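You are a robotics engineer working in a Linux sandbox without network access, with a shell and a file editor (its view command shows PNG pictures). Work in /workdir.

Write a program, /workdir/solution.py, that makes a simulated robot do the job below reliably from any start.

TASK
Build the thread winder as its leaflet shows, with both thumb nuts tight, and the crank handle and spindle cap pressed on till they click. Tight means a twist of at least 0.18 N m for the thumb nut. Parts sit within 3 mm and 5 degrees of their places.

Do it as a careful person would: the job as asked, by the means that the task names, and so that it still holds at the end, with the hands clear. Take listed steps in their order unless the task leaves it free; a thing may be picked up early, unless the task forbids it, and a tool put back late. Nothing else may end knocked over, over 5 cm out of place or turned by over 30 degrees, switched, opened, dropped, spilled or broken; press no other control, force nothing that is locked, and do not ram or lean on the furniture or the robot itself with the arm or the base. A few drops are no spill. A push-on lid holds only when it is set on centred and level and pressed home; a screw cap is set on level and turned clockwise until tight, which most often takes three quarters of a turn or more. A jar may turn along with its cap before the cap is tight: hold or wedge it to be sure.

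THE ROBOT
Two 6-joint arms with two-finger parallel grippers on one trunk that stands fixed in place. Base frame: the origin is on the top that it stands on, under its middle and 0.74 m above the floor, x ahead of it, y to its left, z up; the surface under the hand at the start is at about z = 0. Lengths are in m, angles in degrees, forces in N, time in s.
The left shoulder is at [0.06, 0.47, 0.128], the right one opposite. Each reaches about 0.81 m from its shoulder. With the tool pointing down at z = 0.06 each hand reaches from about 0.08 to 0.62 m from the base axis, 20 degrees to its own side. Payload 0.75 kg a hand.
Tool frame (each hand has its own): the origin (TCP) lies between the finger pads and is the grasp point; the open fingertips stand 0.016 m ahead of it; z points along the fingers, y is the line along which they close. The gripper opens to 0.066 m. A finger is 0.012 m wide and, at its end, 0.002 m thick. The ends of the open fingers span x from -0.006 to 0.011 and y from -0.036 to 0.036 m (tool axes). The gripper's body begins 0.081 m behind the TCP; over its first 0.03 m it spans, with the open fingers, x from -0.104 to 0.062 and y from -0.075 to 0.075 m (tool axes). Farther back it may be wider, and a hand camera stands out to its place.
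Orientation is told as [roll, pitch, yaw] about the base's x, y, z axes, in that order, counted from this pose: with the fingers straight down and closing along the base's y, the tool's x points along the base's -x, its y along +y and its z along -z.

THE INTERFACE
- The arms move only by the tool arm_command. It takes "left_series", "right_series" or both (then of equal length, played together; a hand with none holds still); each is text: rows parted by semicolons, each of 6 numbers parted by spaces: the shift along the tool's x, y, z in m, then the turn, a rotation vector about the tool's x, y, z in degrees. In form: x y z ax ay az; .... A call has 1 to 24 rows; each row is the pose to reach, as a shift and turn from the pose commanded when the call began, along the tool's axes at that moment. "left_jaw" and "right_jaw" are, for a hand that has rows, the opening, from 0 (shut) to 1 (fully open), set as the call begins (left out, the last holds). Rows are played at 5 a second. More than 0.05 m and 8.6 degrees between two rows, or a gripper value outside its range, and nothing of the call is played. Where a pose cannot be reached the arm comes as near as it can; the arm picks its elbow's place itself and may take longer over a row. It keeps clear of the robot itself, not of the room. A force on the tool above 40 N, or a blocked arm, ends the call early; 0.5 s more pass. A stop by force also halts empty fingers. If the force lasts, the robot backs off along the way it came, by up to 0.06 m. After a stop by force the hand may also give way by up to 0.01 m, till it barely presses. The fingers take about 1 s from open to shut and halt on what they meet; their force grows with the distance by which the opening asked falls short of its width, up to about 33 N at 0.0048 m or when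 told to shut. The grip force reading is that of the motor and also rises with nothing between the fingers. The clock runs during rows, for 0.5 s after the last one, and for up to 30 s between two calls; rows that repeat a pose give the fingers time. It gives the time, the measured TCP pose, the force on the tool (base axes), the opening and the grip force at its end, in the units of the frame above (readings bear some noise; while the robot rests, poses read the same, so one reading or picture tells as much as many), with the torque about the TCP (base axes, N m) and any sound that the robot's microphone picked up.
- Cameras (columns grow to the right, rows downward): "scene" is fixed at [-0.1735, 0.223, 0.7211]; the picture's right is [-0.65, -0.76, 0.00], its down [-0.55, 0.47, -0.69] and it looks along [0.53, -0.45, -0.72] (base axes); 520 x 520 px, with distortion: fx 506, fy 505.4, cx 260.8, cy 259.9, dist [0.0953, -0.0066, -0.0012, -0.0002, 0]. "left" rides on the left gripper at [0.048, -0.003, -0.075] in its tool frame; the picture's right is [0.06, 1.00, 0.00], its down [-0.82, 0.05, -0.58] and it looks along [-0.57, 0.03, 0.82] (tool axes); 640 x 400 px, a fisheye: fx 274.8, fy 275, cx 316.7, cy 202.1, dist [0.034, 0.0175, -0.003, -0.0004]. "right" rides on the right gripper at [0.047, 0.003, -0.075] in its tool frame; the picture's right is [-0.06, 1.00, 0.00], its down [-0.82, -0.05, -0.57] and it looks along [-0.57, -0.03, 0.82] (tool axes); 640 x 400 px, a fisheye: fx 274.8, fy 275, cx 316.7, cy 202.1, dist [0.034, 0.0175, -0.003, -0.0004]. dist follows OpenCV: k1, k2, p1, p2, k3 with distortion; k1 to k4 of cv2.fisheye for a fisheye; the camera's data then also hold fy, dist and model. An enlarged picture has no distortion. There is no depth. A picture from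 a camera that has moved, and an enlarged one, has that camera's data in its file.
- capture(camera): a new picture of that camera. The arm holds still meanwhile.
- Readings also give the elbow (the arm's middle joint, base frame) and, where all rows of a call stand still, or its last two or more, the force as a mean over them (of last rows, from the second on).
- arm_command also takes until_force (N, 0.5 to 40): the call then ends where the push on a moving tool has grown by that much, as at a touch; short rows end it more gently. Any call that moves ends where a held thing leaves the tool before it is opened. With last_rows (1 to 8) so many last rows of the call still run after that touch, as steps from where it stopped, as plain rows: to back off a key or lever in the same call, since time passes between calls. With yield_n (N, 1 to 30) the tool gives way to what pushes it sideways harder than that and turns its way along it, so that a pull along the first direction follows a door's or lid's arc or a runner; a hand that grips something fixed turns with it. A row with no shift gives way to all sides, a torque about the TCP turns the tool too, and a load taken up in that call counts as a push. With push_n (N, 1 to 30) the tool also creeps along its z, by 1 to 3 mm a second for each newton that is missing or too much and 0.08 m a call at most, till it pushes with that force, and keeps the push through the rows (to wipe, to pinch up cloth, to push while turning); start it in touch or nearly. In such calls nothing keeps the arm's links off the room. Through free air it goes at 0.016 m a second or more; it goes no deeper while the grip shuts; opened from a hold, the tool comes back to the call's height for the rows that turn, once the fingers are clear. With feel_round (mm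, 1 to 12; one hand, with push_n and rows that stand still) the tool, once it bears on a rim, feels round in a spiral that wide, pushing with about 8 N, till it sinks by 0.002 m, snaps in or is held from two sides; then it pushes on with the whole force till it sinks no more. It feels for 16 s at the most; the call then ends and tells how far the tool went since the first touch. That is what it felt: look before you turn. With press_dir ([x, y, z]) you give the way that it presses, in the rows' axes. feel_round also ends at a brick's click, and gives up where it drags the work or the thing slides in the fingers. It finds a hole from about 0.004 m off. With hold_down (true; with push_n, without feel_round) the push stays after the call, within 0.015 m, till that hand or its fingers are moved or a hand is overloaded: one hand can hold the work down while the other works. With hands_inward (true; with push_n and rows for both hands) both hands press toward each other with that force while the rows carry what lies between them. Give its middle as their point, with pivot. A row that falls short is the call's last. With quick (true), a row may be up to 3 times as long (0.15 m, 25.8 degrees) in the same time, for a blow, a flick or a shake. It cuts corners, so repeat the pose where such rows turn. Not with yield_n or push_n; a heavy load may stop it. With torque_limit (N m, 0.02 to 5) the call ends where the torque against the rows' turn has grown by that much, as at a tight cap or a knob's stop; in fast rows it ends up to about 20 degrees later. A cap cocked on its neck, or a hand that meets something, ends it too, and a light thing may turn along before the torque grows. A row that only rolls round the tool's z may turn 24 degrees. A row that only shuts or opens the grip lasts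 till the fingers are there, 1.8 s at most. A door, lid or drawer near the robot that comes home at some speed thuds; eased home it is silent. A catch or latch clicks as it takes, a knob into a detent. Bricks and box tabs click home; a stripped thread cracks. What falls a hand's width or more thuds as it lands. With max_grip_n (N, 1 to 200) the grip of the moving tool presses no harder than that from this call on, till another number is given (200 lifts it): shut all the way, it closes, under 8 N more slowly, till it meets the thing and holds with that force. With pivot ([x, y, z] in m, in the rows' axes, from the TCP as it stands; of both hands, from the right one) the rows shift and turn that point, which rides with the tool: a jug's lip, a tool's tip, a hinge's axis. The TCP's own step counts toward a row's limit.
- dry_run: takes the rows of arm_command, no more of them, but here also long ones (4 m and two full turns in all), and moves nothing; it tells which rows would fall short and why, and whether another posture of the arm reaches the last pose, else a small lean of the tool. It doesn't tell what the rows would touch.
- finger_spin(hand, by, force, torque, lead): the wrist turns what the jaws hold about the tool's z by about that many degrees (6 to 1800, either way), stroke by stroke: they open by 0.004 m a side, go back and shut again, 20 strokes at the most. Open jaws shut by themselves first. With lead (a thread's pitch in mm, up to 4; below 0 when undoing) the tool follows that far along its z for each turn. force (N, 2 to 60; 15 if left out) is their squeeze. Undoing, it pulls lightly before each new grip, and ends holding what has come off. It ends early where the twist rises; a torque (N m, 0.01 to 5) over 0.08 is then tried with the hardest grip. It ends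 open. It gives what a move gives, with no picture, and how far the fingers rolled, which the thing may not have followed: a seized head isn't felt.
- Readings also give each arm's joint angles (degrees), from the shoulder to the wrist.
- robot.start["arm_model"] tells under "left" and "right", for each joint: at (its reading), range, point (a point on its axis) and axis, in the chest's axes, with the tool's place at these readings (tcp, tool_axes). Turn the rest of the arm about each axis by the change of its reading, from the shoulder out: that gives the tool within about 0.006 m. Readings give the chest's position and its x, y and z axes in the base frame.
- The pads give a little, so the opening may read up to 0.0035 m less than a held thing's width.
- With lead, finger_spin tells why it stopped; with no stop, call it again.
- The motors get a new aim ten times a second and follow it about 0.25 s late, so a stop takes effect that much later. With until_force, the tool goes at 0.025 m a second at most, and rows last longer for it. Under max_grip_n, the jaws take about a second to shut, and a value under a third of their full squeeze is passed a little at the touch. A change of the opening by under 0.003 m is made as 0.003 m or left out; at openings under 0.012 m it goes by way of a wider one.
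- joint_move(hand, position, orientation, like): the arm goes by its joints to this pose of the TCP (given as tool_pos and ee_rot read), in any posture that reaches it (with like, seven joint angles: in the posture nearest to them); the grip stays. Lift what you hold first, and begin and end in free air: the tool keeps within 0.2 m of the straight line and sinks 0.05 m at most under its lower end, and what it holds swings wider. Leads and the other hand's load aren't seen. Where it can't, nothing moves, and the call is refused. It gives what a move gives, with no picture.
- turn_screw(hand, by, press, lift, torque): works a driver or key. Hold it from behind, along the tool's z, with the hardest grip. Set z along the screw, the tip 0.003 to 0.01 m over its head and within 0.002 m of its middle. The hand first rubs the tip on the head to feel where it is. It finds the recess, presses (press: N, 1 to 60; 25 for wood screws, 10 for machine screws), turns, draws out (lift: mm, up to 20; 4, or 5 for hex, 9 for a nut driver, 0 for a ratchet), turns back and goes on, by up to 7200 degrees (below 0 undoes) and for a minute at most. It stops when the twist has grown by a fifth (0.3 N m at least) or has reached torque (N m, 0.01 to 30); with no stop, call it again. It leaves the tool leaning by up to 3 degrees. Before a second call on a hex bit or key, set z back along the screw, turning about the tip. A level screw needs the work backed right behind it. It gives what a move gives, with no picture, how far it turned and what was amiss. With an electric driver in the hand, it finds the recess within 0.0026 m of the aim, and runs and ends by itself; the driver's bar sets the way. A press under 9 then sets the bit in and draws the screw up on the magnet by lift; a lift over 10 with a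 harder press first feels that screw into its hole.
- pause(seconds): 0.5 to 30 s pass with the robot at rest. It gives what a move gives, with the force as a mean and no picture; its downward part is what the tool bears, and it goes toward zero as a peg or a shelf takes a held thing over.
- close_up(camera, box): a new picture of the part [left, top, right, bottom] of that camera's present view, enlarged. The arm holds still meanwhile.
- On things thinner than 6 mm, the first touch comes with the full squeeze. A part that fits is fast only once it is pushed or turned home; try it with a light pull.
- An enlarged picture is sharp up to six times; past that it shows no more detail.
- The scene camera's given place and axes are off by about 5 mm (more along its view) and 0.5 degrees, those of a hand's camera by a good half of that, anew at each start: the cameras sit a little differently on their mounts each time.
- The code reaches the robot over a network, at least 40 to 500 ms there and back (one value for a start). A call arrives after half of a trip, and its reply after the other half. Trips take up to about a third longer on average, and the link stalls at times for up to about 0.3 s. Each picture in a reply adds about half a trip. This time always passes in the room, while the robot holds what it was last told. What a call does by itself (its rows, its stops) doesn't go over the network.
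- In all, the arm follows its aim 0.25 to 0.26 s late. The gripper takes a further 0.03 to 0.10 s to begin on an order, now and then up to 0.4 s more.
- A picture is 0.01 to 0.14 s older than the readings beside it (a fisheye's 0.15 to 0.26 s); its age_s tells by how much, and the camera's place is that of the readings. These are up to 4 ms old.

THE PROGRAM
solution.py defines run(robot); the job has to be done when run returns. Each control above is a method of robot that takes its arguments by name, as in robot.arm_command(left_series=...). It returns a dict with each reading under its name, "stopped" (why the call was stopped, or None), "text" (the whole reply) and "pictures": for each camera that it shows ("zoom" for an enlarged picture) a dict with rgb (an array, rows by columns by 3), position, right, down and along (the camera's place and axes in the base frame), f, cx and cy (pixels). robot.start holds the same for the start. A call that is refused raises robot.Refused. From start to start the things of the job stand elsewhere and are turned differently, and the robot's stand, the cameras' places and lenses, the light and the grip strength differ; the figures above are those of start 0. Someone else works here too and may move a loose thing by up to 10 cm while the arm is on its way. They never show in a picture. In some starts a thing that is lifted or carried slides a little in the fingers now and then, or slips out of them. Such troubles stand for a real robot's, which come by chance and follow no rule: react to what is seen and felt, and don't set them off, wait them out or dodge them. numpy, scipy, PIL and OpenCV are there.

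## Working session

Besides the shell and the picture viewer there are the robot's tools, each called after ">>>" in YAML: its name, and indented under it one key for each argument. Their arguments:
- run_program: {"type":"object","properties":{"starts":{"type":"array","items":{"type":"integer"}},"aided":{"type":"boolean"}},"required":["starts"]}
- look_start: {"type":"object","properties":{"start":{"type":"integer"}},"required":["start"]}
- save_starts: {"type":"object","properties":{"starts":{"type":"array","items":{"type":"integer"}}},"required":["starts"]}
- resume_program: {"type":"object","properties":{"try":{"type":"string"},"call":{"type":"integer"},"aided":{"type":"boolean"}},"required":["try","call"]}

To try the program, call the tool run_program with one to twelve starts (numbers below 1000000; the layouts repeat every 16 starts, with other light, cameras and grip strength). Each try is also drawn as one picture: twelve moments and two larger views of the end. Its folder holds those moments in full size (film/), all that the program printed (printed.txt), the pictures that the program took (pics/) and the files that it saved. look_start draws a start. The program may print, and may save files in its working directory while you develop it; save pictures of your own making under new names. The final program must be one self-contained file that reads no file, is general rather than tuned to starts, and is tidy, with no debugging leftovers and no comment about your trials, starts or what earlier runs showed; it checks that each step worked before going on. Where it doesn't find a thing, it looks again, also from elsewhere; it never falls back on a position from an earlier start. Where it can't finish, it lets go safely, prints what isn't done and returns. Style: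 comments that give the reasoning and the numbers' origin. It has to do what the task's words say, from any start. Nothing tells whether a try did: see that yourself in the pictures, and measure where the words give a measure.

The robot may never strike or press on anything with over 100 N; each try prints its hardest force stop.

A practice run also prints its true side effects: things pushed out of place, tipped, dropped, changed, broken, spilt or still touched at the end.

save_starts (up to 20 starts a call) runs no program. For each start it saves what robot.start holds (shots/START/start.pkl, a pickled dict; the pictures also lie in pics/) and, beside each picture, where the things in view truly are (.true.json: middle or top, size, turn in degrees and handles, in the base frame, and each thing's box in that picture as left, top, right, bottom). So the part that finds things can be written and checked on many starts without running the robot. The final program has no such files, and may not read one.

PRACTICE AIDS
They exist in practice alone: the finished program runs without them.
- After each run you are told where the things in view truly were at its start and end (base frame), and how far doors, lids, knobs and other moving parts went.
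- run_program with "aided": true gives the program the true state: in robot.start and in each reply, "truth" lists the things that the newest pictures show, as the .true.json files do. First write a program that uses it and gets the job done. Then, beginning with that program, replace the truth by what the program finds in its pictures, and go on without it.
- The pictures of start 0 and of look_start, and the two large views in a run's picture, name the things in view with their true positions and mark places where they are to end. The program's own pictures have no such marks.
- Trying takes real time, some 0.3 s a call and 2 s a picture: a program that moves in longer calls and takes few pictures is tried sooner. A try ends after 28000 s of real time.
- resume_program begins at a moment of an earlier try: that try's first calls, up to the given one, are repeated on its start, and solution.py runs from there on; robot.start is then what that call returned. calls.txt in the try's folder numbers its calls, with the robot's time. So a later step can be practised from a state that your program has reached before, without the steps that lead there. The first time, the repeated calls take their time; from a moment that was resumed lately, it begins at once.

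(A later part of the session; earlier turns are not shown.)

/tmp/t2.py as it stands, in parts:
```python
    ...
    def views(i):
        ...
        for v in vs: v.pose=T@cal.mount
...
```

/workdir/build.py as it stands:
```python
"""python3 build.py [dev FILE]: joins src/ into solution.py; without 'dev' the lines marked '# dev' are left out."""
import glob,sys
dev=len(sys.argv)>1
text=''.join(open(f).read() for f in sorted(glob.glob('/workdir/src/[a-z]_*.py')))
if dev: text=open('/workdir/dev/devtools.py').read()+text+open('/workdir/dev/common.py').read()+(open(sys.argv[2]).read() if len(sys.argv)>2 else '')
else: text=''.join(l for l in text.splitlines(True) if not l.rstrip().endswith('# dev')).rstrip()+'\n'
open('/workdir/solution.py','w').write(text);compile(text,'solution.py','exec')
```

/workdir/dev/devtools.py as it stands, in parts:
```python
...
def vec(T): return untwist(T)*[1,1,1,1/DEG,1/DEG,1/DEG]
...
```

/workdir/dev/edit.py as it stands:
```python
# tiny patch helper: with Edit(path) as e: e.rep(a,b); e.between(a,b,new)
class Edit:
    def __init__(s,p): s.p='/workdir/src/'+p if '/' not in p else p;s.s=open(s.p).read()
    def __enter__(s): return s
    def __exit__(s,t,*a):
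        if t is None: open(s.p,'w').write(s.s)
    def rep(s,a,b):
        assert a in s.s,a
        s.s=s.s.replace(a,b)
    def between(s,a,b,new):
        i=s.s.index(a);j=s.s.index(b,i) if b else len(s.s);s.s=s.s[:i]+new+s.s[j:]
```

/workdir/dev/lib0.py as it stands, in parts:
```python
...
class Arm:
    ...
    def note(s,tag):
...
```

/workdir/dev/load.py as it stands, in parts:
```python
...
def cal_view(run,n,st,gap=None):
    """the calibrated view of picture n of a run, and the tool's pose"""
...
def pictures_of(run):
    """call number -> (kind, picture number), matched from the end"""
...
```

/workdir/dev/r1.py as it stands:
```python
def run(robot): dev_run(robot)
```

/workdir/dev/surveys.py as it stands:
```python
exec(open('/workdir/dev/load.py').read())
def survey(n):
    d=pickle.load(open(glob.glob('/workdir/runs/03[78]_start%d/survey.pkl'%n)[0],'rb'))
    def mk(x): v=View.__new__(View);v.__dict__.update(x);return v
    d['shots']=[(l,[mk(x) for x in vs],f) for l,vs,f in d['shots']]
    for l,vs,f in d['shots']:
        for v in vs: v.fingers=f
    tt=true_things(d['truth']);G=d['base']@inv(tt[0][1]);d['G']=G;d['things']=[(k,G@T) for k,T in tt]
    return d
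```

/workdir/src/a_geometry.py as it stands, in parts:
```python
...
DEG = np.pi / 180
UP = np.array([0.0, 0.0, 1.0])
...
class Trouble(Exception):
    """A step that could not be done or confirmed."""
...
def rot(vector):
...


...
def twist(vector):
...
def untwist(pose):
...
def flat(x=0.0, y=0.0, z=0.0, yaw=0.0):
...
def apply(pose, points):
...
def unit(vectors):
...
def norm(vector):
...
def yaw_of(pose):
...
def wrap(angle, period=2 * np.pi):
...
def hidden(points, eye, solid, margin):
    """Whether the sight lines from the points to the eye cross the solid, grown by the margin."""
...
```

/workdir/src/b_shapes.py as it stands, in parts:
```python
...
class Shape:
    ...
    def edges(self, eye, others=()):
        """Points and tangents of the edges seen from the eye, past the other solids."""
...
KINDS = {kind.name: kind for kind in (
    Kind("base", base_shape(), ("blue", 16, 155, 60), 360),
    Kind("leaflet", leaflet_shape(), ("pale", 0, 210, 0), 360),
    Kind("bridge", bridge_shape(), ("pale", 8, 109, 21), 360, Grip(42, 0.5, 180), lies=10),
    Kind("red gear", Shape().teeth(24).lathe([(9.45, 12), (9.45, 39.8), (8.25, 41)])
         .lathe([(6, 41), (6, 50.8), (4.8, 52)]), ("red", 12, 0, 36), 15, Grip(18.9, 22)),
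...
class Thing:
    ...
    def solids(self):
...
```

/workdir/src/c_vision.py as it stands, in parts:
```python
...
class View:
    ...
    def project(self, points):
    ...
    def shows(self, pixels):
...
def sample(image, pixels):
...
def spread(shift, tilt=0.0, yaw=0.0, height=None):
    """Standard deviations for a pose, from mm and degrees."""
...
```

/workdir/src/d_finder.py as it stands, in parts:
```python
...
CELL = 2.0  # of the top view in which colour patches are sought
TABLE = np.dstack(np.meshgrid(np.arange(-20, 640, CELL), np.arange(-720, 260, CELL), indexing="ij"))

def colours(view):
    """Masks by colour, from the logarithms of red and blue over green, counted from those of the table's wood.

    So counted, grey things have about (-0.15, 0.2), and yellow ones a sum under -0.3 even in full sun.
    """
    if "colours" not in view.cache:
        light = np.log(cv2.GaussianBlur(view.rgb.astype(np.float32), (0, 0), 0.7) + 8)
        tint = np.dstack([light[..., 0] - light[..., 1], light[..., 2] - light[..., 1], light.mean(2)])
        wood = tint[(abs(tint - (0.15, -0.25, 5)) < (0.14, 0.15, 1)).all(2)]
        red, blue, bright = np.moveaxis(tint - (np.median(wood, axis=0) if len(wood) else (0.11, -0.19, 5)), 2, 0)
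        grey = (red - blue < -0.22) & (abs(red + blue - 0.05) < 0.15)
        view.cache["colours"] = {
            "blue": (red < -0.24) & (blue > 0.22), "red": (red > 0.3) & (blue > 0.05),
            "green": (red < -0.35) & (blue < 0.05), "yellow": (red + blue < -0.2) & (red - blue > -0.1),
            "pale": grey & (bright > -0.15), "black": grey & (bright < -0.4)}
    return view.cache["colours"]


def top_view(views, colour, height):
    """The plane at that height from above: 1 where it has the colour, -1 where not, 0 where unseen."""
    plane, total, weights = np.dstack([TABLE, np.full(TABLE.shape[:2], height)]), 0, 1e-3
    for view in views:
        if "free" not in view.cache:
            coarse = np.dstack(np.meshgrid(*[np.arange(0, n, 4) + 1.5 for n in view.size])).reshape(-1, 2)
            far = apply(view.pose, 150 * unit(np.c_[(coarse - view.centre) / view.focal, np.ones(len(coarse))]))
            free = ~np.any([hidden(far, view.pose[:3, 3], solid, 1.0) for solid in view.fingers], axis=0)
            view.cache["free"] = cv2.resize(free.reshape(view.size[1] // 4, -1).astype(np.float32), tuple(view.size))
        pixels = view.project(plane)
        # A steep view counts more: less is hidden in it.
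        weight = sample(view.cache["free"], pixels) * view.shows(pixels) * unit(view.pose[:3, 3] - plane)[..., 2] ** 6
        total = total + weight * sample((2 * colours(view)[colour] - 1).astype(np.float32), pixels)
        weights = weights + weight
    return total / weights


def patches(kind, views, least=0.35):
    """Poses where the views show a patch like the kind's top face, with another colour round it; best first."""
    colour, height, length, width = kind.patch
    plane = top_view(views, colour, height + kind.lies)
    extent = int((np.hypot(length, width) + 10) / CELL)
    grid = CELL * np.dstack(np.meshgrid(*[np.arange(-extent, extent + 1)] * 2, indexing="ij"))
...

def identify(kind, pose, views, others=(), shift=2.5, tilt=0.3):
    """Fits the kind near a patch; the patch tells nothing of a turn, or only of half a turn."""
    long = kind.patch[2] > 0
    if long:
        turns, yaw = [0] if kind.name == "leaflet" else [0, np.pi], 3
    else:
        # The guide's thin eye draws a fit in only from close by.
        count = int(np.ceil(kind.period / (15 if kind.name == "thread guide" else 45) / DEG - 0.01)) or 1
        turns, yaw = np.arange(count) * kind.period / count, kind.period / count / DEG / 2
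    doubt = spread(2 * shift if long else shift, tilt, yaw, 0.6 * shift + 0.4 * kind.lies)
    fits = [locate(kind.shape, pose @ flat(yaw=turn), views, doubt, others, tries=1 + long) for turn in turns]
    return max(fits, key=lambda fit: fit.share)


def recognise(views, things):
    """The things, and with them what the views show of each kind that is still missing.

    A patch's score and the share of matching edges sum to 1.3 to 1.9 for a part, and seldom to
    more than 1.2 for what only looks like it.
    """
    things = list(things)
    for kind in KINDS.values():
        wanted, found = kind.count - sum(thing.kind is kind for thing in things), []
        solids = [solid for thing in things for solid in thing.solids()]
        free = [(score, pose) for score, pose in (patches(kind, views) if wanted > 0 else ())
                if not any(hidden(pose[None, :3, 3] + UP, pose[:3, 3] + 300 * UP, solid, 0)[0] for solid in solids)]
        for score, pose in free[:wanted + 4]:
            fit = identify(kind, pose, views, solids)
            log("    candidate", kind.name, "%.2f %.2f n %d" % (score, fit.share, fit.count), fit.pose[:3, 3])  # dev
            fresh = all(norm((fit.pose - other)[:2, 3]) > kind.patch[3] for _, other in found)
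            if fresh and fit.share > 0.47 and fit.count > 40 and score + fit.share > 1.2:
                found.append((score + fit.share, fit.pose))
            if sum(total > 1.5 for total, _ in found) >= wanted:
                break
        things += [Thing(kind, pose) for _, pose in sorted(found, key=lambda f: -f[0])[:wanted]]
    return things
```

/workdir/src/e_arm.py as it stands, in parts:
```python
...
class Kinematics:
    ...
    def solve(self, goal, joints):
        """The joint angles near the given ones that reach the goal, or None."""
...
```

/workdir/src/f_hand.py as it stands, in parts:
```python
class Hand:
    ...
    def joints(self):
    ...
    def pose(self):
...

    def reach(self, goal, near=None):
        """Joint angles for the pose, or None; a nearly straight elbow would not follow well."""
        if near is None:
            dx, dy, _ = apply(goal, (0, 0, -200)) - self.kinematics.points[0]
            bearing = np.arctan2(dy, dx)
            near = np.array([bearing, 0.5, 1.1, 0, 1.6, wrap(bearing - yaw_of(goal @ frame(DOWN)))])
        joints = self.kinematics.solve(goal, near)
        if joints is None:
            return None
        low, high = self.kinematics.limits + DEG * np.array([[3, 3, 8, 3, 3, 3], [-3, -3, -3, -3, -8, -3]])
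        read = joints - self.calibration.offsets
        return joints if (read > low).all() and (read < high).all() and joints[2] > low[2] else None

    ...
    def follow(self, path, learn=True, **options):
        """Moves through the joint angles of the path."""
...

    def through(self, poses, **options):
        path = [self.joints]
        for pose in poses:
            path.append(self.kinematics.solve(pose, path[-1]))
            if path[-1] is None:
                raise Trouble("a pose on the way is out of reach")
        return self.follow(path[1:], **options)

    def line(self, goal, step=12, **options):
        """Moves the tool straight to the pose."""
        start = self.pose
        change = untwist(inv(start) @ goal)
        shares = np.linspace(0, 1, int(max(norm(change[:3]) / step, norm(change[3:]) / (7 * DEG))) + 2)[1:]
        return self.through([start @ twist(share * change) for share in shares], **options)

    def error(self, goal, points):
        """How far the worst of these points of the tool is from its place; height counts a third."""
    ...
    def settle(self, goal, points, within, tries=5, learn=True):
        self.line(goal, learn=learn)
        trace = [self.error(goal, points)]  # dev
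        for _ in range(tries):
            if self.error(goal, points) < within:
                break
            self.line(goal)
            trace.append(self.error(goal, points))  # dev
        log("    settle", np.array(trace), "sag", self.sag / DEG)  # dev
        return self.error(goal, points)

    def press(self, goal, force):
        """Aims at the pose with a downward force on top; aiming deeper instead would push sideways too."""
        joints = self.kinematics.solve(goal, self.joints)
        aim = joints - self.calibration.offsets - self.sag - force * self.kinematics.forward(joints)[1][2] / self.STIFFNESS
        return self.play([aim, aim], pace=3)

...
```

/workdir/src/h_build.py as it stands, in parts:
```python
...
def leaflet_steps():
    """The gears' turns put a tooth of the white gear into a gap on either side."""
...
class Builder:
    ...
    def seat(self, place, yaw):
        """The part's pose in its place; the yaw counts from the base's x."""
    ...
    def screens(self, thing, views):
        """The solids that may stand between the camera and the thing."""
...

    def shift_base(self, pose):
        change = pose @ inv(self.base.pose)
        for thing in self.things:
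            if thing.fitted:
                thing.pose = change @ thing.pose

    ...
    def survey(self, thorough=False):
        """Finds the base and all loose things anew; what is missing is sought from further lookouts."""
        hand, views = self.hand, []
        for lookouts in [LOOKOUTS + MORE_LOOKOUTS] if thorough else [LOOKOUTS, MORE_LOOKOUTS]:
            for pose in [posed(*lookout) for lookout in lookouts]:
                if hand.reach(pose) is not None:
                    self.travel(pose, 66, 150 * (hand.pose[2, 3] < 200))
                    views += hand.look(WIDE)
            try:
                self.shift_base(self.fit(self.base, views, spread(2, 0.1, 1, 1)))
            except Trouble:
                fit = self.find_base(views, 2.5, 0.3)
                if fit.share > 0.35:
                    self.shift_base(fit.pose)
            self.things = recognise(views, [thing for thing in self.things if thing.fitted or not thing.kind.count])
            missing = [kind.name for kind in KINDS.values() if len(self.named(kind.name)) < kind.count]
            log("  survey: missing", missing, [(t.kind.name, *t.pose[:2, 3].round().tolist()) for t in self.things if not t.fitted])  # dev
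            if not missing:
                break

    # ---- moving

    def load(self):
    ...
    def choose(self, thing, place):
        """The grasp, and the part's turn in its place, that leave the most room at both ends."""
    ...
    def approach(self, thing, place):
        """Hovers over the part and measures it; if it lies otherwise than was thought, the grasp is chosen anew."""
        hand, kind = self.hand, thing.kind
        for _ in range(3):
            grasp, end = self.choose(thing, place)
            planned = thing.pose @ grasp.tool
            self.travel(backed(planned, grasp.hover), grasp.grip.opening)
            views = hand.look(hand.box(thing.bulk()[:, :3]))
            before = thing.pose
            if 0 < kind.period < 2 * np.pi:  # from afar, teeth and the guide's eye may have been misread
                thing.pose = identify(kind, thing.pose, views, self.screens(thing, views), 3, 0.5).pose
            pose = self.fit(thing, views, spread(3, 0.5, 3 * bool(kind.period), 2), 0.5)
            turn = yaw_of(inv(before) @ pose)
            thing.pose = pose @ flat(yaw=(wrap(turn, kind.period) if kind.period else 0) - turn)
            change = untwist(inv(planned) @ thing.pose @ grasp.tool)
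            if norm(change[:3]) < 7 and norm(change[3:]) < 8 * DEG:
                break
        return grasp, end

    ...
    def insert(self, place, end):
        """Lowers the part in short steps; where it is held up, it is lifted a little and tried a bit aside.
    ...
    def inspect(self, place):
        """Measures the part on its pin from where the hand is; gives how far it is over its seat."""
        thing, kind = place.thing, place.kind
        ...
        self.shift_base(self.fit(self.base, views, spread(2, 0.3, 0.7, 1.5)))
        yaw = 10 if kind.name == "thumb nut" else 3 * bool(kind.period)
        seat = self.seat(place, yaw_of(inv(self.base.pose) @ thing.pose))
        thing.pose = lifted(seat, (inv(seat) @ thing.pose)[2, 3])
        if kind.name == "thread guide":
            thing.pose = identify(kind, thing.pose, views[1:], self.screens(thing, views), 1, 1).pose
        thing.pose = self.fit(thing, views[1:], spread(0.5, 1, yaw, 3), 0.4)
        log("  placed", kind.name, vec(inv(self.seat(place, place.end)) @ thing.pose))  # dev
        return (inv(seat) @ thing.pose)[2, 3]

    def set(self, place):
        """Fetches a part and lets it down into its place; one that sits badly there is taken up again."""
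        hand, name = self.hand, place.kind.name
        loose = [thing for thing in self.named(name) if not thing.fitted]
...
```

```bash
cd /workdir; cat > dev/allsurveys.py <<'EOF'
exec(open('/workdir/dev/surveys.py').read())
def all_surveys(runs=('042','043','044','045'),old=True):
    for n in range(48,64) if old else ():
        d=survey(n);vs=[v for l,V,f in d['shots'] for v in V if v.fisheye is None]
        for v in vs: v.cache={}
        yield n,vs,d['base'],d['things']
    for run in sorted(sum([glob.glob('/workdir/runs/%s_*'%r) for r in runs],[])):
        st=pickle.load(open(run+'/state0.pkl','rb'));P=pictures_of(run)
        vs=[cal_view(run,n,st,66)[0] for c,(k,n) in sorted(P.items()) if 28<c<=st['n'] and k=='close_up']
        T=[(k,p) for k,p,f in st['things']];n=int(run.split('start')[1])
        if n==99: T.append(('white gear',flat(328.5,4.5,0,-59*DEG)))
        yield n,vs,T[0][1],T
EOF
cat > /tmp/t.py <<'EOF'
exec(open('/workdir/dev/allsurveys.py').read())
def log(*a): pass
R={}
for n,vs,B,T in all_surveys():
    for kind in KINDS.values():
        if not kind.count or kind.name in('base','leaflet'): continue
        ps=patches(kind,vs[:5],0.1)
        for k,p in T:
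            if k==kind.name:
                near=[(s,i) for i,(s,q) in enumerate(ps) if norm((p-q)[:2,3])<8]
                R.setdefault(k,[]).append((n,*(near[0] if near else (0,99))))
    print(n,len(vs),end='; ',flush=True)
print()
for k,r in R.items():
    r=np.array(r);o=np.argsort(r[:,1])[:5];print('%-13s'%k,'median %.2f'%np.median(r[:,1]),[(int(a),round(b,2),int(c)) for a,b,c in r[o].tolist()])
EOF
time python3 /tmp/t.py
```

```text
48 18; 49 18; 50 18; 51 18; 52 18; 53 18; 54 18; 55 18; 56 18; 57 18; 58 18; 59 18; 60 18; 61 18; 62 18; 63 18; 66 5; 67 5; 68 5; 69 9; 70 5; 71 5; 72 5; 73 5; 74 5; 75 5; 76 5; 77 5; 78 5; 79 5; 80 5; 81 5; 82 5; 83 5; 84 5; 85 9; 86 5; 87 5; 88 5; 89 5; 100 5; 101 9; 90 5; 91 5; 92 5; 93 5; 94 5; 95 5; 96 5; 97 5; 98 5; 99 10; 
bridge        median 0.91 [(50, 0.69, 0), (51, 0.7, 0), (63, 0.72, 0), (61, 0.73, 0), (57, 0.74, 0)]
red gear      median 0.89 [(48, 0.0, 99), (54, 0.28, 0), (61, 0.43, 0), (62, 0.56, 0), (88, 0.6, 0)]
white gear    median 0.86 [(49, 0.0, 99), (50, 0.0, 99), (53, 0.0, 99), (52, 0.0, 99), (55, 0.0, 99)]
green gear    median 0.84 [(48, 0.0, 99), (49, 0.0, 99), (50, 0.0, 99), (51, 0.0, 99), (52, 0.0, 99)]
spool         median 0.99 [(49, 0.15, 19), (62, 0.93, 0), (91, 0.94, 0), (60, 0.97, 0), (78, 0.98, 0)]
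core          median 0.81 [(72, 0.66, 1), (88, 0.66, 1), (89, 0.66, 1), (73, 0.69, 1), (71, 0.72, 1)]
crank         median 0.85 [(101, 0.66, 0), (69, 0.67, 0), (85, 0.68, 0), (53, 0.68, 0), (49, 0.78, 0)]
cap           median 0.96 [(88, 0.91, 0), (66, 0.92, 0), (54, 0.92, 0), (89, 0.92, 0), (70, 0.92, 0)]
thumb nut     median 0.96 [(48, 0.0, 99), (59, 0.16, 11), (63, 0.22, 10), (88, 0.92, 1), (71, 0.93, 1)]
thread guide  median 0.82 [(77, 0.63, 0), (61, 0.66, 0), (91, 0.66, 0), (100, 0.68, 0), (88, 0.68, 0)]
tension disc  median 0.92 [(55, 0.68, 1), (87, 0.82, 1), (71, 0.83, 1), (63, 0.84, 1), (63, 0.86, 0)]
sleeve        median 0.85 [(48, 0.0, 99), (48, 0.0, 99), (51, 0.0, 99), (50, 0.0, 99), (53, 0.0, 99)]
real	2m27.747s
user	2m22.055s
sys	0m11.507s
```

```bash
cd /workdir; cat > /tmp/p.py <<'EOF'
import sys;sys.path.insert(0,'dev')
from edit import Edit
with Edit('d_finder.py') as e:
    e.between('def colours(view):','def identify(','''def colours(view):
    """Masks (1 or -1) by colour, from the logarithms of red and blue over green, counted from the table's wood.

    So counted, grey things have about (-0.15, 0.2) unless they are overexposed, and yellow ones
    a sum under -0.3 even in full sun. Under "any" stands the tint itself.
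    """
    if "colours" not in view.cache:
        light = np.log(cv2.GaussianBlur(view.rgb.astype(np.float32), (0, 0), 0.7) + 8)
        tint = np.dstack([light[..., 0] - light[..., 1], light[..., 2] - light[..., 1], light.mean(2)])
        wood = tint[(abs(tint - (0.15, -0.25, 5)) < (0.14, 0.15, 1)).all(2)]
        red, blue, bright = np.moveaxis(tint - (np.median(wood, axis=0) if len(wood) else (0.11, -0.19, 5)), 2, 0)
        grey = (red - blue < -0.22) & (abs(red + blue - 0.05) < 0.15)
        masks = {"blue": (red < -0.24) & (blue > 0.22), "red": (red > 0.3) & (blue > 0.05),
                 "green": (red < -0.35) & (blue < 0.05), "yellow": (red + blue < -0.2) & (red - blue > -0.1),
                 "pale": grey & (bright > -0.15) | (view.rgb.min(2) > 235), "black": grey & (bright < -0.4)}
        view.cache["colours"] = {name: np.float32(2 * mask - 1) for name, mask in masks.items()}
        view.cache["colours"]["any"] = np.float32(np.dstack([red, blue, bright / 2]))
    return view.cache["colours"]


def top_view(views, colour, height):
    """The colour's mask in the plane at that height, from above; 0 where no view shows it."""
    plane, total, weights = np.dstack([TABLE, np.full(TABLE.shape[:2], height)]), 0, 1e-3
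    for view in views:
        if "free" not in view.cache:
            coarse = np.dstack(np.meshgrid(*[np.arange(0, n, 4) + 1.5 for n in view.size])).reshape(-1, 2)
            far = apply(view.pose, 150 * unit(np.c_[(coarse - view.centre) / view.focal, np.ones(len(coarse))]))
            free = ~np.any([hidden(far, view.pose[:3, 3], solid, 1.0) for solid in view.fingers], axis=0)
            view.cache["free"] = cv2.resize(free.reshape(view.size[1] // 4, -1).astype(np.float32), tuple(view.size))
        pixels = view.project(plane)
        # A steep view counts more: less is hidden in it.
        weight = sample(view.cache["free"], pixels) * view.shows(pixels) * unit(view.pose[:3, 3] - plane)[..., 2] ** 6
        total = total + weight[..., None] * np.atleast_3d(sample(colours(view)[colour], pixels))
        weights = weights + weight[..., None]
    return total / weights


def patches(kind, views, least=0.35, any_colour=False):
    """Poses where the views show a patch like the kind's top face, with another colour round it; best first.

    A patch of any colour scores by how much of the tint's spread lies between its face and its rim.
    """
    colour, height, length, width = kind.patch
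    plane = top_view(views, "any" if any_colour else colour, height + kind.lies)
    extent = int((np.hypot(length, width) + 10) / CELL)
    grid = CELL * np.dstack(np.meshgrid(*[np.arange(-extent, extent + 1)] * 2, indexing="ij"))
    yaws = np.arange(0, np.pi, min(0.12, 7 / length)) if length else [0.0]
    if width == 0:  # the leaflet faces the robot, so its foot runs across
        yaws = np.pi / 2 + np.arange(-0.5, 0.5, 0.025)

    def mean(image, *areas):
        kernel = sum(sign * area / area.sum() for sign, area in areas) / 2
        return np.atleast_3d(cv2.filter2D(image, -1, kernel, borderType=cv2.BORDER_CONSTANT))

    scores = []
    for yaw in yaws:
        along, aside = np.moveaxis(grid @ rot([0, 0, yaw])[:2, :2], 2, 0)
        out = np.maximum(abs(along) - length, abs(aside) - width) if length else np.hypot(along, aside) - width
        face, rim = out < -0.5, (out > 2) & (out < 8)
        if width == 0:
            face, rim = [(abs(along) < length) & (abs(aside - middle) < 5) for middle in (-5, 7)]
        step = mean(plane, (1, face), (-1, rim))
        if any_colour:
            variance = mean(plane ** 2, (1, face), (1, rim)) - mean(plane, (1, face), (1, rim)) ** 2
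            step = step ** 2 / (variance.sum(2, keepdims=True) + 0.003)
        scores.append(step.sum(2))
    turn, score = np.argmax(scores, axis=0), np.max(scores, axis=0)
    peaks = np.argwhere((score > least) & (score == cv2.dilate(score, np.ones((9, 9)))))
    found = [(score[i, j], flat(*TABLE[i, j], kind.lies, yaws[turn[i, j]] - (np.pi / 2 if width == 0 else 0)))
             for i, j in peaks]
    return sorted(found, key=lambda f: -f[0])


''')
EOF
python3 /tmp/p.py; cat > /tmp/t.py <<'EOF'
exec(open('/workdir/dev/allsurveys.py').read())
def log(*a): pass
R={}
for n,vs,B,T in all_surveys(runs=('044','045'),old=False):
    things=[Thing(KINDS[k],p) for k,p in T]
    for kind in KINDS.values():
        if not kind.count or kind.name in('base','leaflet'): continue
        ps=patches(kind,vs,0.1);qs=patches(kind,vs,0.15,True)
        for t in things:
            if t.kind is kind:
                p=t.pose;solids=[s for o in things if o is not t for s in o.solids()]
                pts=np.array([q[:3,3] for s,q in qs])
                free=[(s,q) for s,q in qs[:60] if not any(hidden(q[None,:3,3]+UP,q[:3,3]+300*UP,so,0)[0] for so in solids)]
                a=[(s,i) for i,(s,q) in enumerate(ps) if norm((p-q)[:2,3])<8];b=[(s,i) for i,(s,q) in enumerate(free) if norm((p-q)[:2,3])<8]
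                R.setdefault(kind.name,[]).append((n,*(a[0] if a else (0,99)),*(b[0] if b else (0,99))))
for k,r in R.items():
    r=np.array(r);print('%-13s'%k,'colour min %.2f (%d) rank max %d'%(r[:,1].min(),r[r[:,1].argmin(),0],r[:,2].max()),'| any min %.2f med %.2f'%(r[:,3].min(),np.median(r[:,3])),'ranks',np.sort(r[:,4]).astype(int)[::-1][:12])
EOF
time python3 /tmp/t.py
```

```text
bridge        colour min 0.86 (89) rank max 0 | any min 0.56 med 0.61 ranks [0 0 0 0 0 0 0 0 0 0 0 0]
red gear      colour min 0.60 (88) rank max 0 | any min 0.45 med 0.78 ranks [0 0 0 0 0 0 0 0 0 0 0 0]
white gear    colour min 0.75 (81) rank max 0 | any min 0.50 med 0.59 ranks [1 1 1 1 0 0 0 0 0 0 0 0]
green gear    colour min 0.61 (90) rank max 0 | any min 0.00 med 0.78 ranks [99  0  0  0  0  0  0  0  0  0  0  0]
spool         colour min 0.94 (91) rank max 0 | any min 0.41 med 0.72 ranks [8 8 1 1 1 1 1 1 1 1 1 1]
core          colour min 0.66 (88) rank max 1 | any min 0.00 med 0.51 ranks [99 35 16 12 11 10 10  8  8  7  6  5]
crank         colour min 0.67 (101) rank max 0 | any min 0.32 med 0.55 ranks [12  9  3  1  1  1  0  0  0  0  0  0]
cap           colour min 0.91 (88) rank max 0 | any min 0.84 med 0.89 ranks [0 0 0 0 0 0 0 0 0 0 0 0]
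thumb nut     colour min 0.92 (88) rank max 1 | any min 0.74 med 0.77 ranks [2 2 2 2 2 2 0 0 0 0 0 0]
thread guide  colour min 0.66 (91) rank max 0 | any min 0.41 med 0.60 ranks [4 3 2 1 1 1 1 1 1 1 1 1]
tension disc  colour min 0.82 (87) rank max 1 | any min 0.43 med 0.68 ranks [3 2 2 2 2 2 2 2 1 1 1 1]
sleeve        colour min 0.81 (79) rank max 1 | any min 0.50 med 0.58 ranks [4 4 3 2 2 2 2 2 2 1 1 1]
real	4m24.932s
user	4m22.560s
sys	0m9.953s
```

```bash
cd /workdir; cat > /tmp/t.py <<'EOF'
exec(open('/workdir/dev/allsurveys.py').read())
def log(*a): pass
R={};pick=[int(a) for a in sys.argv[1:]]
for n,vs,B,T in all_surveys(runs=('044','045'),old=False):
    if n not in pick: continue
    things=[Thing(KINDS[k],p) for k,p in T];solids=[s for o in things for s in o.solids()]
    for kind in KINDS.values():
        if not kind.count or kind.name in('base','leaflet'): continue
        qs=patches(kind,vs,0.3,True)
        free=[(s,q) for s,q in qs[:80] if not any(hidden(q[None,:3,3]+UP,q[:3,3]+300*UP,so,0)[0] for so in solids)][:8]
        for s,q in free:
            f=identify(kind,q,vs,solids)
            if f.count>40: R.setdefault(kind.name,[]).append((round(f.share,2),round(float(s),2),f.count,n,*f.pose[:2,3].round().astype(int).tolist()))
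for k,r in R.items(): print('%-13s'%k,[tuple(float(v) if i<2 else v for i,v in enumerate(x)) for x in sorted(r)[::-1][:4]])
EOF
export OMP_NUM_THREADS=1; (timeout 560 python3 /tmp/t.py 85 99 90 80 > /tmp/o1.txt &  timeout 560 python3 /tmp/t.py 101 93 87 88 > /tmp/o2.txt; wait); cat /tmp/o1.txt /tmp/o2.txt
```

```text
bridge        [(0.5, 0.48, 495, 85, 569, 232), (0.44, 0.3, 499, 85, 503, 237), (0.13, 0.3, 617, 85, 281, -700), (0.07, 0.31, 598, 99, 284, -704)]
white gear    [(0.47, 0.45, 600, 99, 444, 218), (0.45, 0.32, 248, 85, 348, 235), (0.4, 0.57, 200, 90, 220, 136), (0.39, 0.56, 200, 90, 284, 137)]
green gear    [(0.5, 0.66, 358, 99, 366, 222), (0.45, 0.73, 355, 85, 336, 229), (0.44, 0.57, 654, 99, 370, 147), (0.44, 0.54, 652, 99, 445, 215)]
spool         [(0.61, 0.71, 204, 99, 330, 142), (0.47, 0.57, 258, 85, 314, 94), (0.47, 0.52, 230, 99, 342, 171), (0.44, 0.58, 138, 90, 382, 59)]
core          [(0.63, 0.82, 207, 99, 346, 172), (0.54, 0.75, 376, 99, 349, 110), (0.54, 0.72, 209, 85, 326, 118), (0.51, 0.63, 343, 90, 427, -248)]
crank         [(0.62, 0.31, 72, 90, 341, 201), (0.58, 0.37, 116, 80, 510, -486), (0.57, 0.82, 599, 99, 370, 150), (0.55, 0.83, 310, 99, 366, 222)]
cap           [(0.65, 0.83, 133, 85, 343, 161), (0.55, 0.76, 219, 99, 373, 226), (0.52, 0.36, 96, 80, 510, -487), (0.51, 0.72, 228, 85, 337, 233)]
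thumb nut     [(0.59, 0.42, 360, 99, 357, 122), (0.56, 0.44, 86, 80, 516, -484), (0.53, 0.94, 140, 85, 348, 157), (0.53, 0.89, 238, 99, 371, 220)]
thread guide  [(0.61, 0.36, 239, 80, 521, -477), (0.57, 0.51, 323, 99, 372, 214), (0.57, 0.49, 81, 90, 336, 197), (0.57, 0.48, 351, 85, 333, 227)]
tension disc  [(0.64, 0.87, 117, 85, 348, 162), (0.61, 0.86, 182, 99, 371, 226), (0.56, 0.84, 350, 99, 372, 149), (0.55, 0.84, 189, 85, 344, 237)]
sleeve        [(0.63, 0.56, 109, 90, 336, 200), (0.57, 0.46, 167, 90, 271, 186), (0.54, 0.57, 450, 99, 353, 118), (0.54, 0.52, 472, 99, 365, 150)]
white gear    [(0.38, 0.55, 200, 93, 288, 133), (0.38, 0.52, 223, 101, 416, 234), (0.36, 0.52, 200, 93, 291, 203), (0.34, 0.53, 200, 93, 226, 133)]
green gear    [(0.42, 0.35, 269, 93, 222, 124), (0.41, 0.52, 449, 88, 489, -432), (0.41, 0.52, 275, 101, 345, 155), (0.4, 0.44, 189, 93, 230, 198)]
spool         [(0.42, 0.52, 273, 88, 383, -448), (0.4, 0.6, 284, 101, 311, 96), (0.4, 0.53, 361, 101, 307, 150), (0.39, 0.4, 213, 88, 268, 89)]
core          [(0.44, 0.66, 352, 101, 320, 184), (0.43, 0.48, 309, 93, 327, -465), (0.42, 0.7, 233, 101, 323, 121), (0.42, 0.56, 184, 101, 382, 181)]
crank         [(0.61, 0.35, 56, 88, 321, 74), (0.49, 0.34, 211, 88, 275, 187), (0.46, 0.39, 379, 88, 487, -472), (0.45, 0.89, 246, 101, 347, 157)]
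cap           [(0.5, 0.36, 135, 93, 221, 190), (0.49, 0.82, 145, 101, 342, 162), (0.49, 0.36, 136, 87, 497, -461), (0.48, 0.44, 134, 88, 217, 183)]
thumb nut     [(0.61, 0.33, 104, 88, 317, 80), (0.55, 0.93, 144, 101, 346, 157), (0.51, 0.4, 209, 88, 491, -434), (0.47, 0.87, 252, 101, 339, 232)]
thread guide  [(0.68, 0.4, 98, 88, 379, -465), (0.53, 0.57, 227, 101, 347, 151), (0.53, 0.4, 119, 88, 332, 199), (0.51, 0.37, 392, 88, 487, -428)]
tension disc  [(0.6, 0.85, 123, 101, 347, 162), (0.52, 0.83, 212, 101, 343, 235), (0.51, 0.34, 116, 93, 293, 194), (0.48, 0.37, 117, 101, 417, 243)]
sleeve        [(0.5, 0.57, 202, 101, 327, 128), (0.49, 0.54, 98, 88, 334, 199), (0.46, 0.44, 167, 93, 233, 179), (0.44, 0.42, 167, 93, 281, 181)]
bridge        [(0.45, 0.35, 533, 101, 572, 240), (0.33, 0.32, 860, 93, 166, -272), (0.07, 0.34, 457, 88, 224, -703), (0.06, 0.31, 599, 101, 282, -705)]
red gear      [(0.23, 0.31, 685, 93, 91, -340)]
```

```bash
cd /workdir; cat > /tmp/p.py <<'EOF'
import sys;sys.path.insert(0,'dev')
from edit import Edit
with Edit('d_finder.py') as e:
    e.between('def recognise(views, things):',None,'''def recognise(views, things, any_colour=False):
    """The things, and with them what the views show of each kind that is still missing.

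    A patch's score and the share of matching edges sum to 1.3 to 1.9 for a part, and seldom to
    more than 1.2 for what only looks like it. Without the colour's help, nearly all rests on the edges.
    """
    things, (tries, share, total) = list(things), (9, 0.65, 1.05) if any_colour else (4, 0.47, 1.2)
    for kind in KINDS.values():
        wanted, found = kind.count - sum(thing.kind is kind for thing in things), []
        solids = [solid for thing in things for solid in thing.solids()]
        free = [(score, pose) for score, pose in (patches(kind, views, 0.35, any_colour) if wanted > 0 else ())
                if not any(hidden(pose[None, :3, 3] + UP, pose[:3, 3] + 300 * UP, solid, 0)[0] for solid in solids)]
        for score, pose in free[:wanted + tries]:
            fit = identify(kind, pose, views, solids)
            log("    candidate", kind.name, "%.2f %.2f n %d" % (score, fit.share, fit.count), fit.pose[:3, 3])  # dev
            fresh = all(norm((fit.pose - other)[:2, 3]) > kind.patch[3] for _, other in found)
            if fresh and fit.share > share and fit.count > 40 and score + fit.share > total:
                found.append((fit.share + score * (not any_colour), fit.pose))
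            if sum(merit > 1.5 for merit, _ in found) >= wanted:
                break
        things += [Thing(kind, pose) for _, pose in sorted(found, key=lambda f: -f[0])[:wanted]]
    return things


''')
with Edit('h_build.py') as e:
    e.rep('''            if not missing:
                break
''','''            if not missing:
                return
        self.things = recognise(views, self.things, any_colour=True)
''')
    e.rep('"""Finds the base and all loose things anew; what is missing is sought from further lookouts."""','"""Finds the base and all loose things anew; what is missing is sought from further lookouts, then by shape alone."""')
    e.rep('''        log("  placed", kind.name, vec(inv(self.seat(place, place.end)) @ thing.pose))  # dev
        return (inv(seat) @ thing.pose)[2, 3]
''','''        log("  placed", kind.name, vec(inv(self.seat(place, place.end)) @ thing.pose))  # dev
        off = (inv(seat) @ thing.pose)[:3, 3]
        if off[2] < -4.5 or np.hypot(*off[:2]) > 6:  # the fit has found something else
            raise Trouble(f"the {kind.name} is not on its pin")
        return off[2]
''')
EOF
python3 /tmp/p.py; grep -B24 -m1 "TROUBLE thread" runs/045_start93/log.txt | sed 's/  */ /g' | cut -c1-170
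```

```text
 fit thread guide 1 share 0.81 n 237 moved [ 0.03 -0.3 0.56 0.05 -0.06 0.26] sd [0.12 0.38 0.73 0.6 0.15 0.9 ]
 snap 94 thread guide
 placed thread guide [ 0.5 1.28 2.63 0.45 -0.61 176.2 ]
 choose thread guide score 5.4 grip,pitch,turn,end,src,dst [ 0. -8. 345. 0. 11.09 7.81] at [ 227.64 -332.71 17.44]
 route rise 20 spare 2.8 ends [16.18 14.18]
 play 21 t 1652.4 F [1.0, 3.3, -1.1] gap 36.0 off [ 0.02 0.19 -0.48 -0.05 0.22 -0.03] 
 fit thread guide 1 share 0.79 n 184 moved [-0.01 -0.01 0.27 -0.05 -0.03 -0.05] sd [0.18 0.14 1.3 0.26 0.23 0.94]
 snap 95 thread guide
 fit base 1 share 0.82 n 295 moved [ 0.02 -0.52 0.3 -0.19 -0.5 -0.03] sd [0.27 0.29 0.74 0.23 0.25 0.15]
 snap 96 base
 fit thread guide 1 share 0.78 n 184 moved [-0.02 0.04 -0.65 0.08 -0.06 -0.08] sd [0.17 0.15 1.57 0.29 0.27 0.94]
 snap 97 thread guide
 placed thread guide [ 0.26 -0.15 2.34 0.6 0.11 -1.94]
 play 14 t 1659.9 F [0.6, -1.8, 1.1] gap 36.0 off [ -8.6 -3.54 2.67 8.05 -2.67 -59. ] right hand out of reach, approached as far as the arm can: row 8 (row 8: joint 6 at 
 play 21 t 1661.0 F [0.6, 0.4, 1.8] gap 36.0 off [ -8.45 -20.22 0.26 7.59 5.93 -142.43] right hand out of reach, approached as far as the arm can: row 1 (row 1: joint 6 a
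 play 21 t 1662.0 F [-0.6, 1.0, 3.3] gap 36.0 off [ -9.17 -20.15 0.27 8.14 5.68 -142.42] right hand out of reach, approached as far as the arm can: row 1 (row 1: joint 6 
 play 21 t 1663.0 F [0.3, 0.7, 2.6] gap 36.0 off [ -9.28 -20.01 0.36 8.06 5.63 -142. ] right hand out of reach, approached as far as the arm can: row 1 (row 1: joint 6 at
 play 21 t 1664.0 F [2.5, 0.9, 4.0] gap 36.0 off [ -10.44 -19.97 0.55 8.69 5.36 -142.58] right hand out of reach, approached as far as the arm can: row 1 (row 1: joint 6 
 play 21 t 1665.0 F [0.0, 0.6, 3.4] gap 36.0 off [ -10.36 -19.93 0.71 8.55 5.24 -142.34] right hand out of reach, approached as far as the arm can: row 1 (row 1: joint 6 
 play 21 t 1666.0 F [1.7, 2.4, 3.5] gap 36.0 off [ -11.23 -19.54 0.76 8.97 5.12 -142.42] right hand out of reach, approached as far as the arm can: row 1 (row 1: joint 6 
 play 21 t 1667.0 F [3.1, 2.7, 3.0] gap 36.0 off [ -11.46 -19.53 1.16 8.92 4.79 -142.05] right hand out of reach, approached as far as the arm can: row 1 (row 1: joint 6 
 play 20 t 1668.0 F [0.3, 0.4, 2.5] gap 36.0 off [ -12.22 -19.37 1.21 9.39 4.93 -142.44] right hand out of reach, approached as far as the arm can: row 1 (row 1: joint 6 
 play 20 t 1669.0 F [1.8, 2.3, 4.0] gap 36.0 off [ -12.94 -19.33 1.25 9.92 4.76 -142.34] right hand out of reach, approached as far as the arm can: row 1 (row 1: joint 6 
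 settle [27.04 27.26 27.25 28.04 27.89 28.43 28.61 29.32 29.84] sag [0. 1. 0.55 0. 0. 0. ]
 TROUBLE thread guide the fingers do not get at the thread guide call 925
```

```bash
cd /workdir; cat > /tmp/p.py <<'EOF'
import sys;sys.path.insert(0,'dev')
from edit import Edit
with Edit('h_build.py') as e:
    e.rep('''    def shift_base(self, pose):''','''    def measure(self, thing, views, doubt, least):
        """Fits the thing at any turn; of the turns that look alike, the one nearest to its old turn is kept."""
        kind, before = thing.kind, thing.pose
        if 0 < kind.period < 2 * np.pi:
            thing.pose = identify(kind, before, views, self.screens(thing, views), doubt[0], 0.5).pose
        pose = self.fit(thing, views, doubt, least)
        turn = yaw_of(inv(before) @ pose)
        thing.pose = pose @ flat(yaw=(wrap(turn, kind.period) if kind.period else 0) - turn)

    def shift_base(self, pose):''')
    e.between('''            before = thing.pose
            if 0 < kind.period''','''            change = untwist(inv(planned)''','''            self.measure(thing, views, spread(3, 0.5, 3 * bool(kind.period), 2), 0.5)
''')
    e.rep('''        yaw = 10 if kind.name == "thumb nut" else 3 * bool(kind.period)
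''','')
    e.rep('''        if kind.name == "thread guide":
            thing.pose = identify(kind, thing.pose, views[1:], self.screens(thing, views), 1, 1).pose
        thing.pose = self.fit(thing, views[1:], spread(0.5, 1, yaw, 3), 0.4)
''','''        self.measure(thing, views[1:], spread(0.7, 1, 3 * bool(kind.period), 3), 0.4)
''')
with Edit('f_hand.py') as e:
    e.rep('''    def reach(self, goal, near=None):
        """Joint angles for the pose, or None; a nearly straight elbow would not follow well."""
''','''    def reach(self, goal, near=None, margin=DEG):
        """Joint angles for the pose, or None. Plans keep off the joints' ends, and off a nearly straight elbow."""
''')
    e.rep("self.kinematics.limits + DEG * np.array(","self.kinematics.limits + margin * np.array(")
    e.rep('''            path.append(self.kinematics.solve(pose, path[-1]))
            if path[-1] is None:
                raise Trouble("a pose on the way is out of reach")
        return self.follow(path[1:], **options)
''','''            path.append(self.reach(pose, path[-1], 0))
            if path[-1] is None:
                raise Trouble("a pose on the way is out of reach")
        return path[1:]
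''')
    e.rep('''    def through(self, poses, **options):
''','''    def through(self, poses):
''')
    e.rep("return self.through([start @ twist(share * change) for share in shares], **options)","return self.follow(self.through([start @ twist(share * change) for share in shares]), **options)")
    e.rep('''        path = [self.joints]
        for pose in poses:
            path.append(self.kinematics.solve(pose, path[-1]))
        way = np.sign(path[-1][5] - path[0][5]) * np.eye(6)[5]
        aims = [joints - self.calibration.offsets - self.sag + way * self.SLACK for joints in path[1:]]
''','''        path = self.through(poses)
        way = np.sign(path[-1][5] - self.joints[5]) * np.eye(6)[5]
        aims = [joints - self.calibration.offsets - self.sag + way * self.SLACK for joints in path]
''')
    e.rep("        joints = self.kinematics.solve(goal, self.joints)\n        aim = joints","        joints = self.through([goal])[0]\n        aim = joints")
    e.rep('''        self.line(goal, learn=learn)
        trace''','''        """Moves to the pose again and again, until the points lie within that of their places; gives the error."""
        going = self.line(goal, learn=learn)
        trace''')
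    e.rep('''            if self.error(goal, points) < within:
                break
            self.line(goal)
''','''            if not going or self.error(goal, points) < within:
                break
            going = self.line(goal)
''')
EOF
python3 /tmp/p.py; python3 build.py dev dev/r1.py; cat > /tmp/t.py <<'EOF'
exec(open('/workdir/dev/load.py').read())
def log(*a): pass
st=pickle.load(open('runs/045_start90/state0.pkl','rb'))
class R: start=st['start']
b=Builder(R());b.hand.calibration.__dict__.update(st['cal'])
print(b.hand.kinematics.limits/DEG)
T=[Thing(KINDS[n],p,f) for n,p,f in st['things']];P=leaflet_steps()
for k in (0,1,2,3):
    pl=P[k];print(pl.kind.name)
    for y in (40,80,120,160,200):
        row=[]
        for x in (100,200,300,400,450,500,550):
            t=Thing(pl.kind,flat(x,y,0,0.3));b.things=[T[0],t]
            try: b.choose(t,pl);row.append('%3d/%5.1f'%(b.note[1],min(b.note[4:])))
            except Trouble: row.append('    -    ')
        print(y,' '.join(row))
EOF
time python3 /tmp/t.py
```

```text
[[-175. -104.    2. -175. -105. -175.]
 [ 175.   70.  178.  175.  126.  175.]]
red gear
40 -38/ 13.7   0/ 13.7   0/ 14.0   8/ 13.3  15/ 12.8  30/ 14.0  38/ 14.0
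80 -38/ 13.6   8/ 13.7   8/ 14.0 -15/ 11.7  30/ 13.9  38/ 14.0  45/ 13.7
120  38/ 13.5  -8/ 13.2  15/ 13.5  30/ 14.0  38/ 13.9  45/ 13.6     -    
160  45/ 13.5  22/ 13.8  30/ 13.9  38/ 13.7  45/ 13.1     -         -    
200  45/  3.4 -30/ 12.7  38/ 13.9     -         -         -         -    
green gear
40 -30/ 12.9   0/ 13.7   0/ 13.9  -8/ 12.3  15/ 12.4  30/ 13.9  38/ 13.7
80 -38/ 13.6   8/ 13.7   8/ 13.9  22/ 13.9  30/ 13.9  38/ 13.7  45/ 13.4
120  38/ 13.5  15/ 13.8  15/ 13.3  30/ 13.9  38/ 13.7  45/ 13.4     -    
160  45/ 13.4  22/ 13.8  30/ 13.9  38/ 13.5  45/ 13.0     -         -    
200  45/  3.3 -30/ 12.5  38/ 13.7     -         -         -         -    
white gear
40 -30/  9.6   0/ 13.7   0/ 14.0   8/ 13.7  15/ 13.3 -22/ 11.3 -30/ 10.0
80 -30/ 11.8   8/ 13.7   8/ 14.0  15/ 12.8 -22/ 11.4 -30/ 10.9  45/  5.1
120 -38/  9.3  -8/ 13.3  15/ 13.9  30/ 13.3 -38/  9.3  45/  5.1     -    
160 -38/  9.3  22/ 13.8 -22/ 11.4 -38/  9.3  45/  5.1     -         -    
200  45/ -2.2 -30/ 13.1 -38/  9.3     -         -         -         -    
sleeve
40 -30/  7.8   0/  7.8   0/  7.8   8/  7.8  15/  7.8 -22/  7.9 -38/  7.1
80 -30/  7.8   0/  6.9   8/  7.8  15/  7.8 -22/  7.9 -30/  7.8  45/  6.9
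120 -38/  7.1  -8/  7.8  15/  7.8 -30/  7.8 -38/  7.1  45/  6.9     -    
160 -38/  7.1 -15/  7.8 -22/  7.9 -38/  7.1  45/  6.9     -         -    
200  45/  4.2 -30/  7.8 -38/  7.1     -         -         -         -    
real	4m16.188s
user	4m16.062s
sys	0m0.091s
```

```bash
cd /workdir; ls; ls runs | tail -5; wc src/*.py; cat build.py; cat show.sh
```

```text
build.py
dev
mont.py
pics
runs
shots
show.sh
solution.py
src
start0
045_start95
045_start96
045_start97
045_start98
045_start99
  118   502  3473 src/a_geometry.py
  272  2018 14292 src/b_shapes.py
  162  1109  8703 src/c_vision.py
  117  1002  7038 src/d_finder.py
   93   555  4510 src/e_arm.py
  176  1084  9207 src/f_hand.py
  120   905  6295 src/g_plan.py
  534  3424 28698 src/h_build.py
   19    61   690 src/i_run.py
 1611 10660 82906 total
"""python3 build.py [dev FILE]: joins src/ into solution.py; without 'dev' the lines marked '# dev' are left out."""
import glob,sys
dev=len(sys.argv)>1
text=''.join(open(f).read() for f in sorted(glob.glob('/workdir/src/[a-z]_*.py')))
if dev: text=open('/workdir/dev/devtools.py').read()+text+open('/workdir/dev/common.py').read()+(open(sys.argv[2]).read() if len(sys.argv)>2 else '')
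else: text=''.join(l for l in text.splitlines(True) if not l.rstrip().endswith('# dev')).rstrip()+'\n'
open('/workdir/solution.py','w').write(text);compile(text,'solution.py','exec')
#!/bin/bash
# show.sh dir : the main events of a log
grep -E "^=== step 15|TROUBLE|TRUE MOVE|SLIDE|JUDGE|Error|stopped in|missing \['" $1/log.txt | sed 's/  */ /g' | cut -c1-${2:-150} | head -${3:-25}
```

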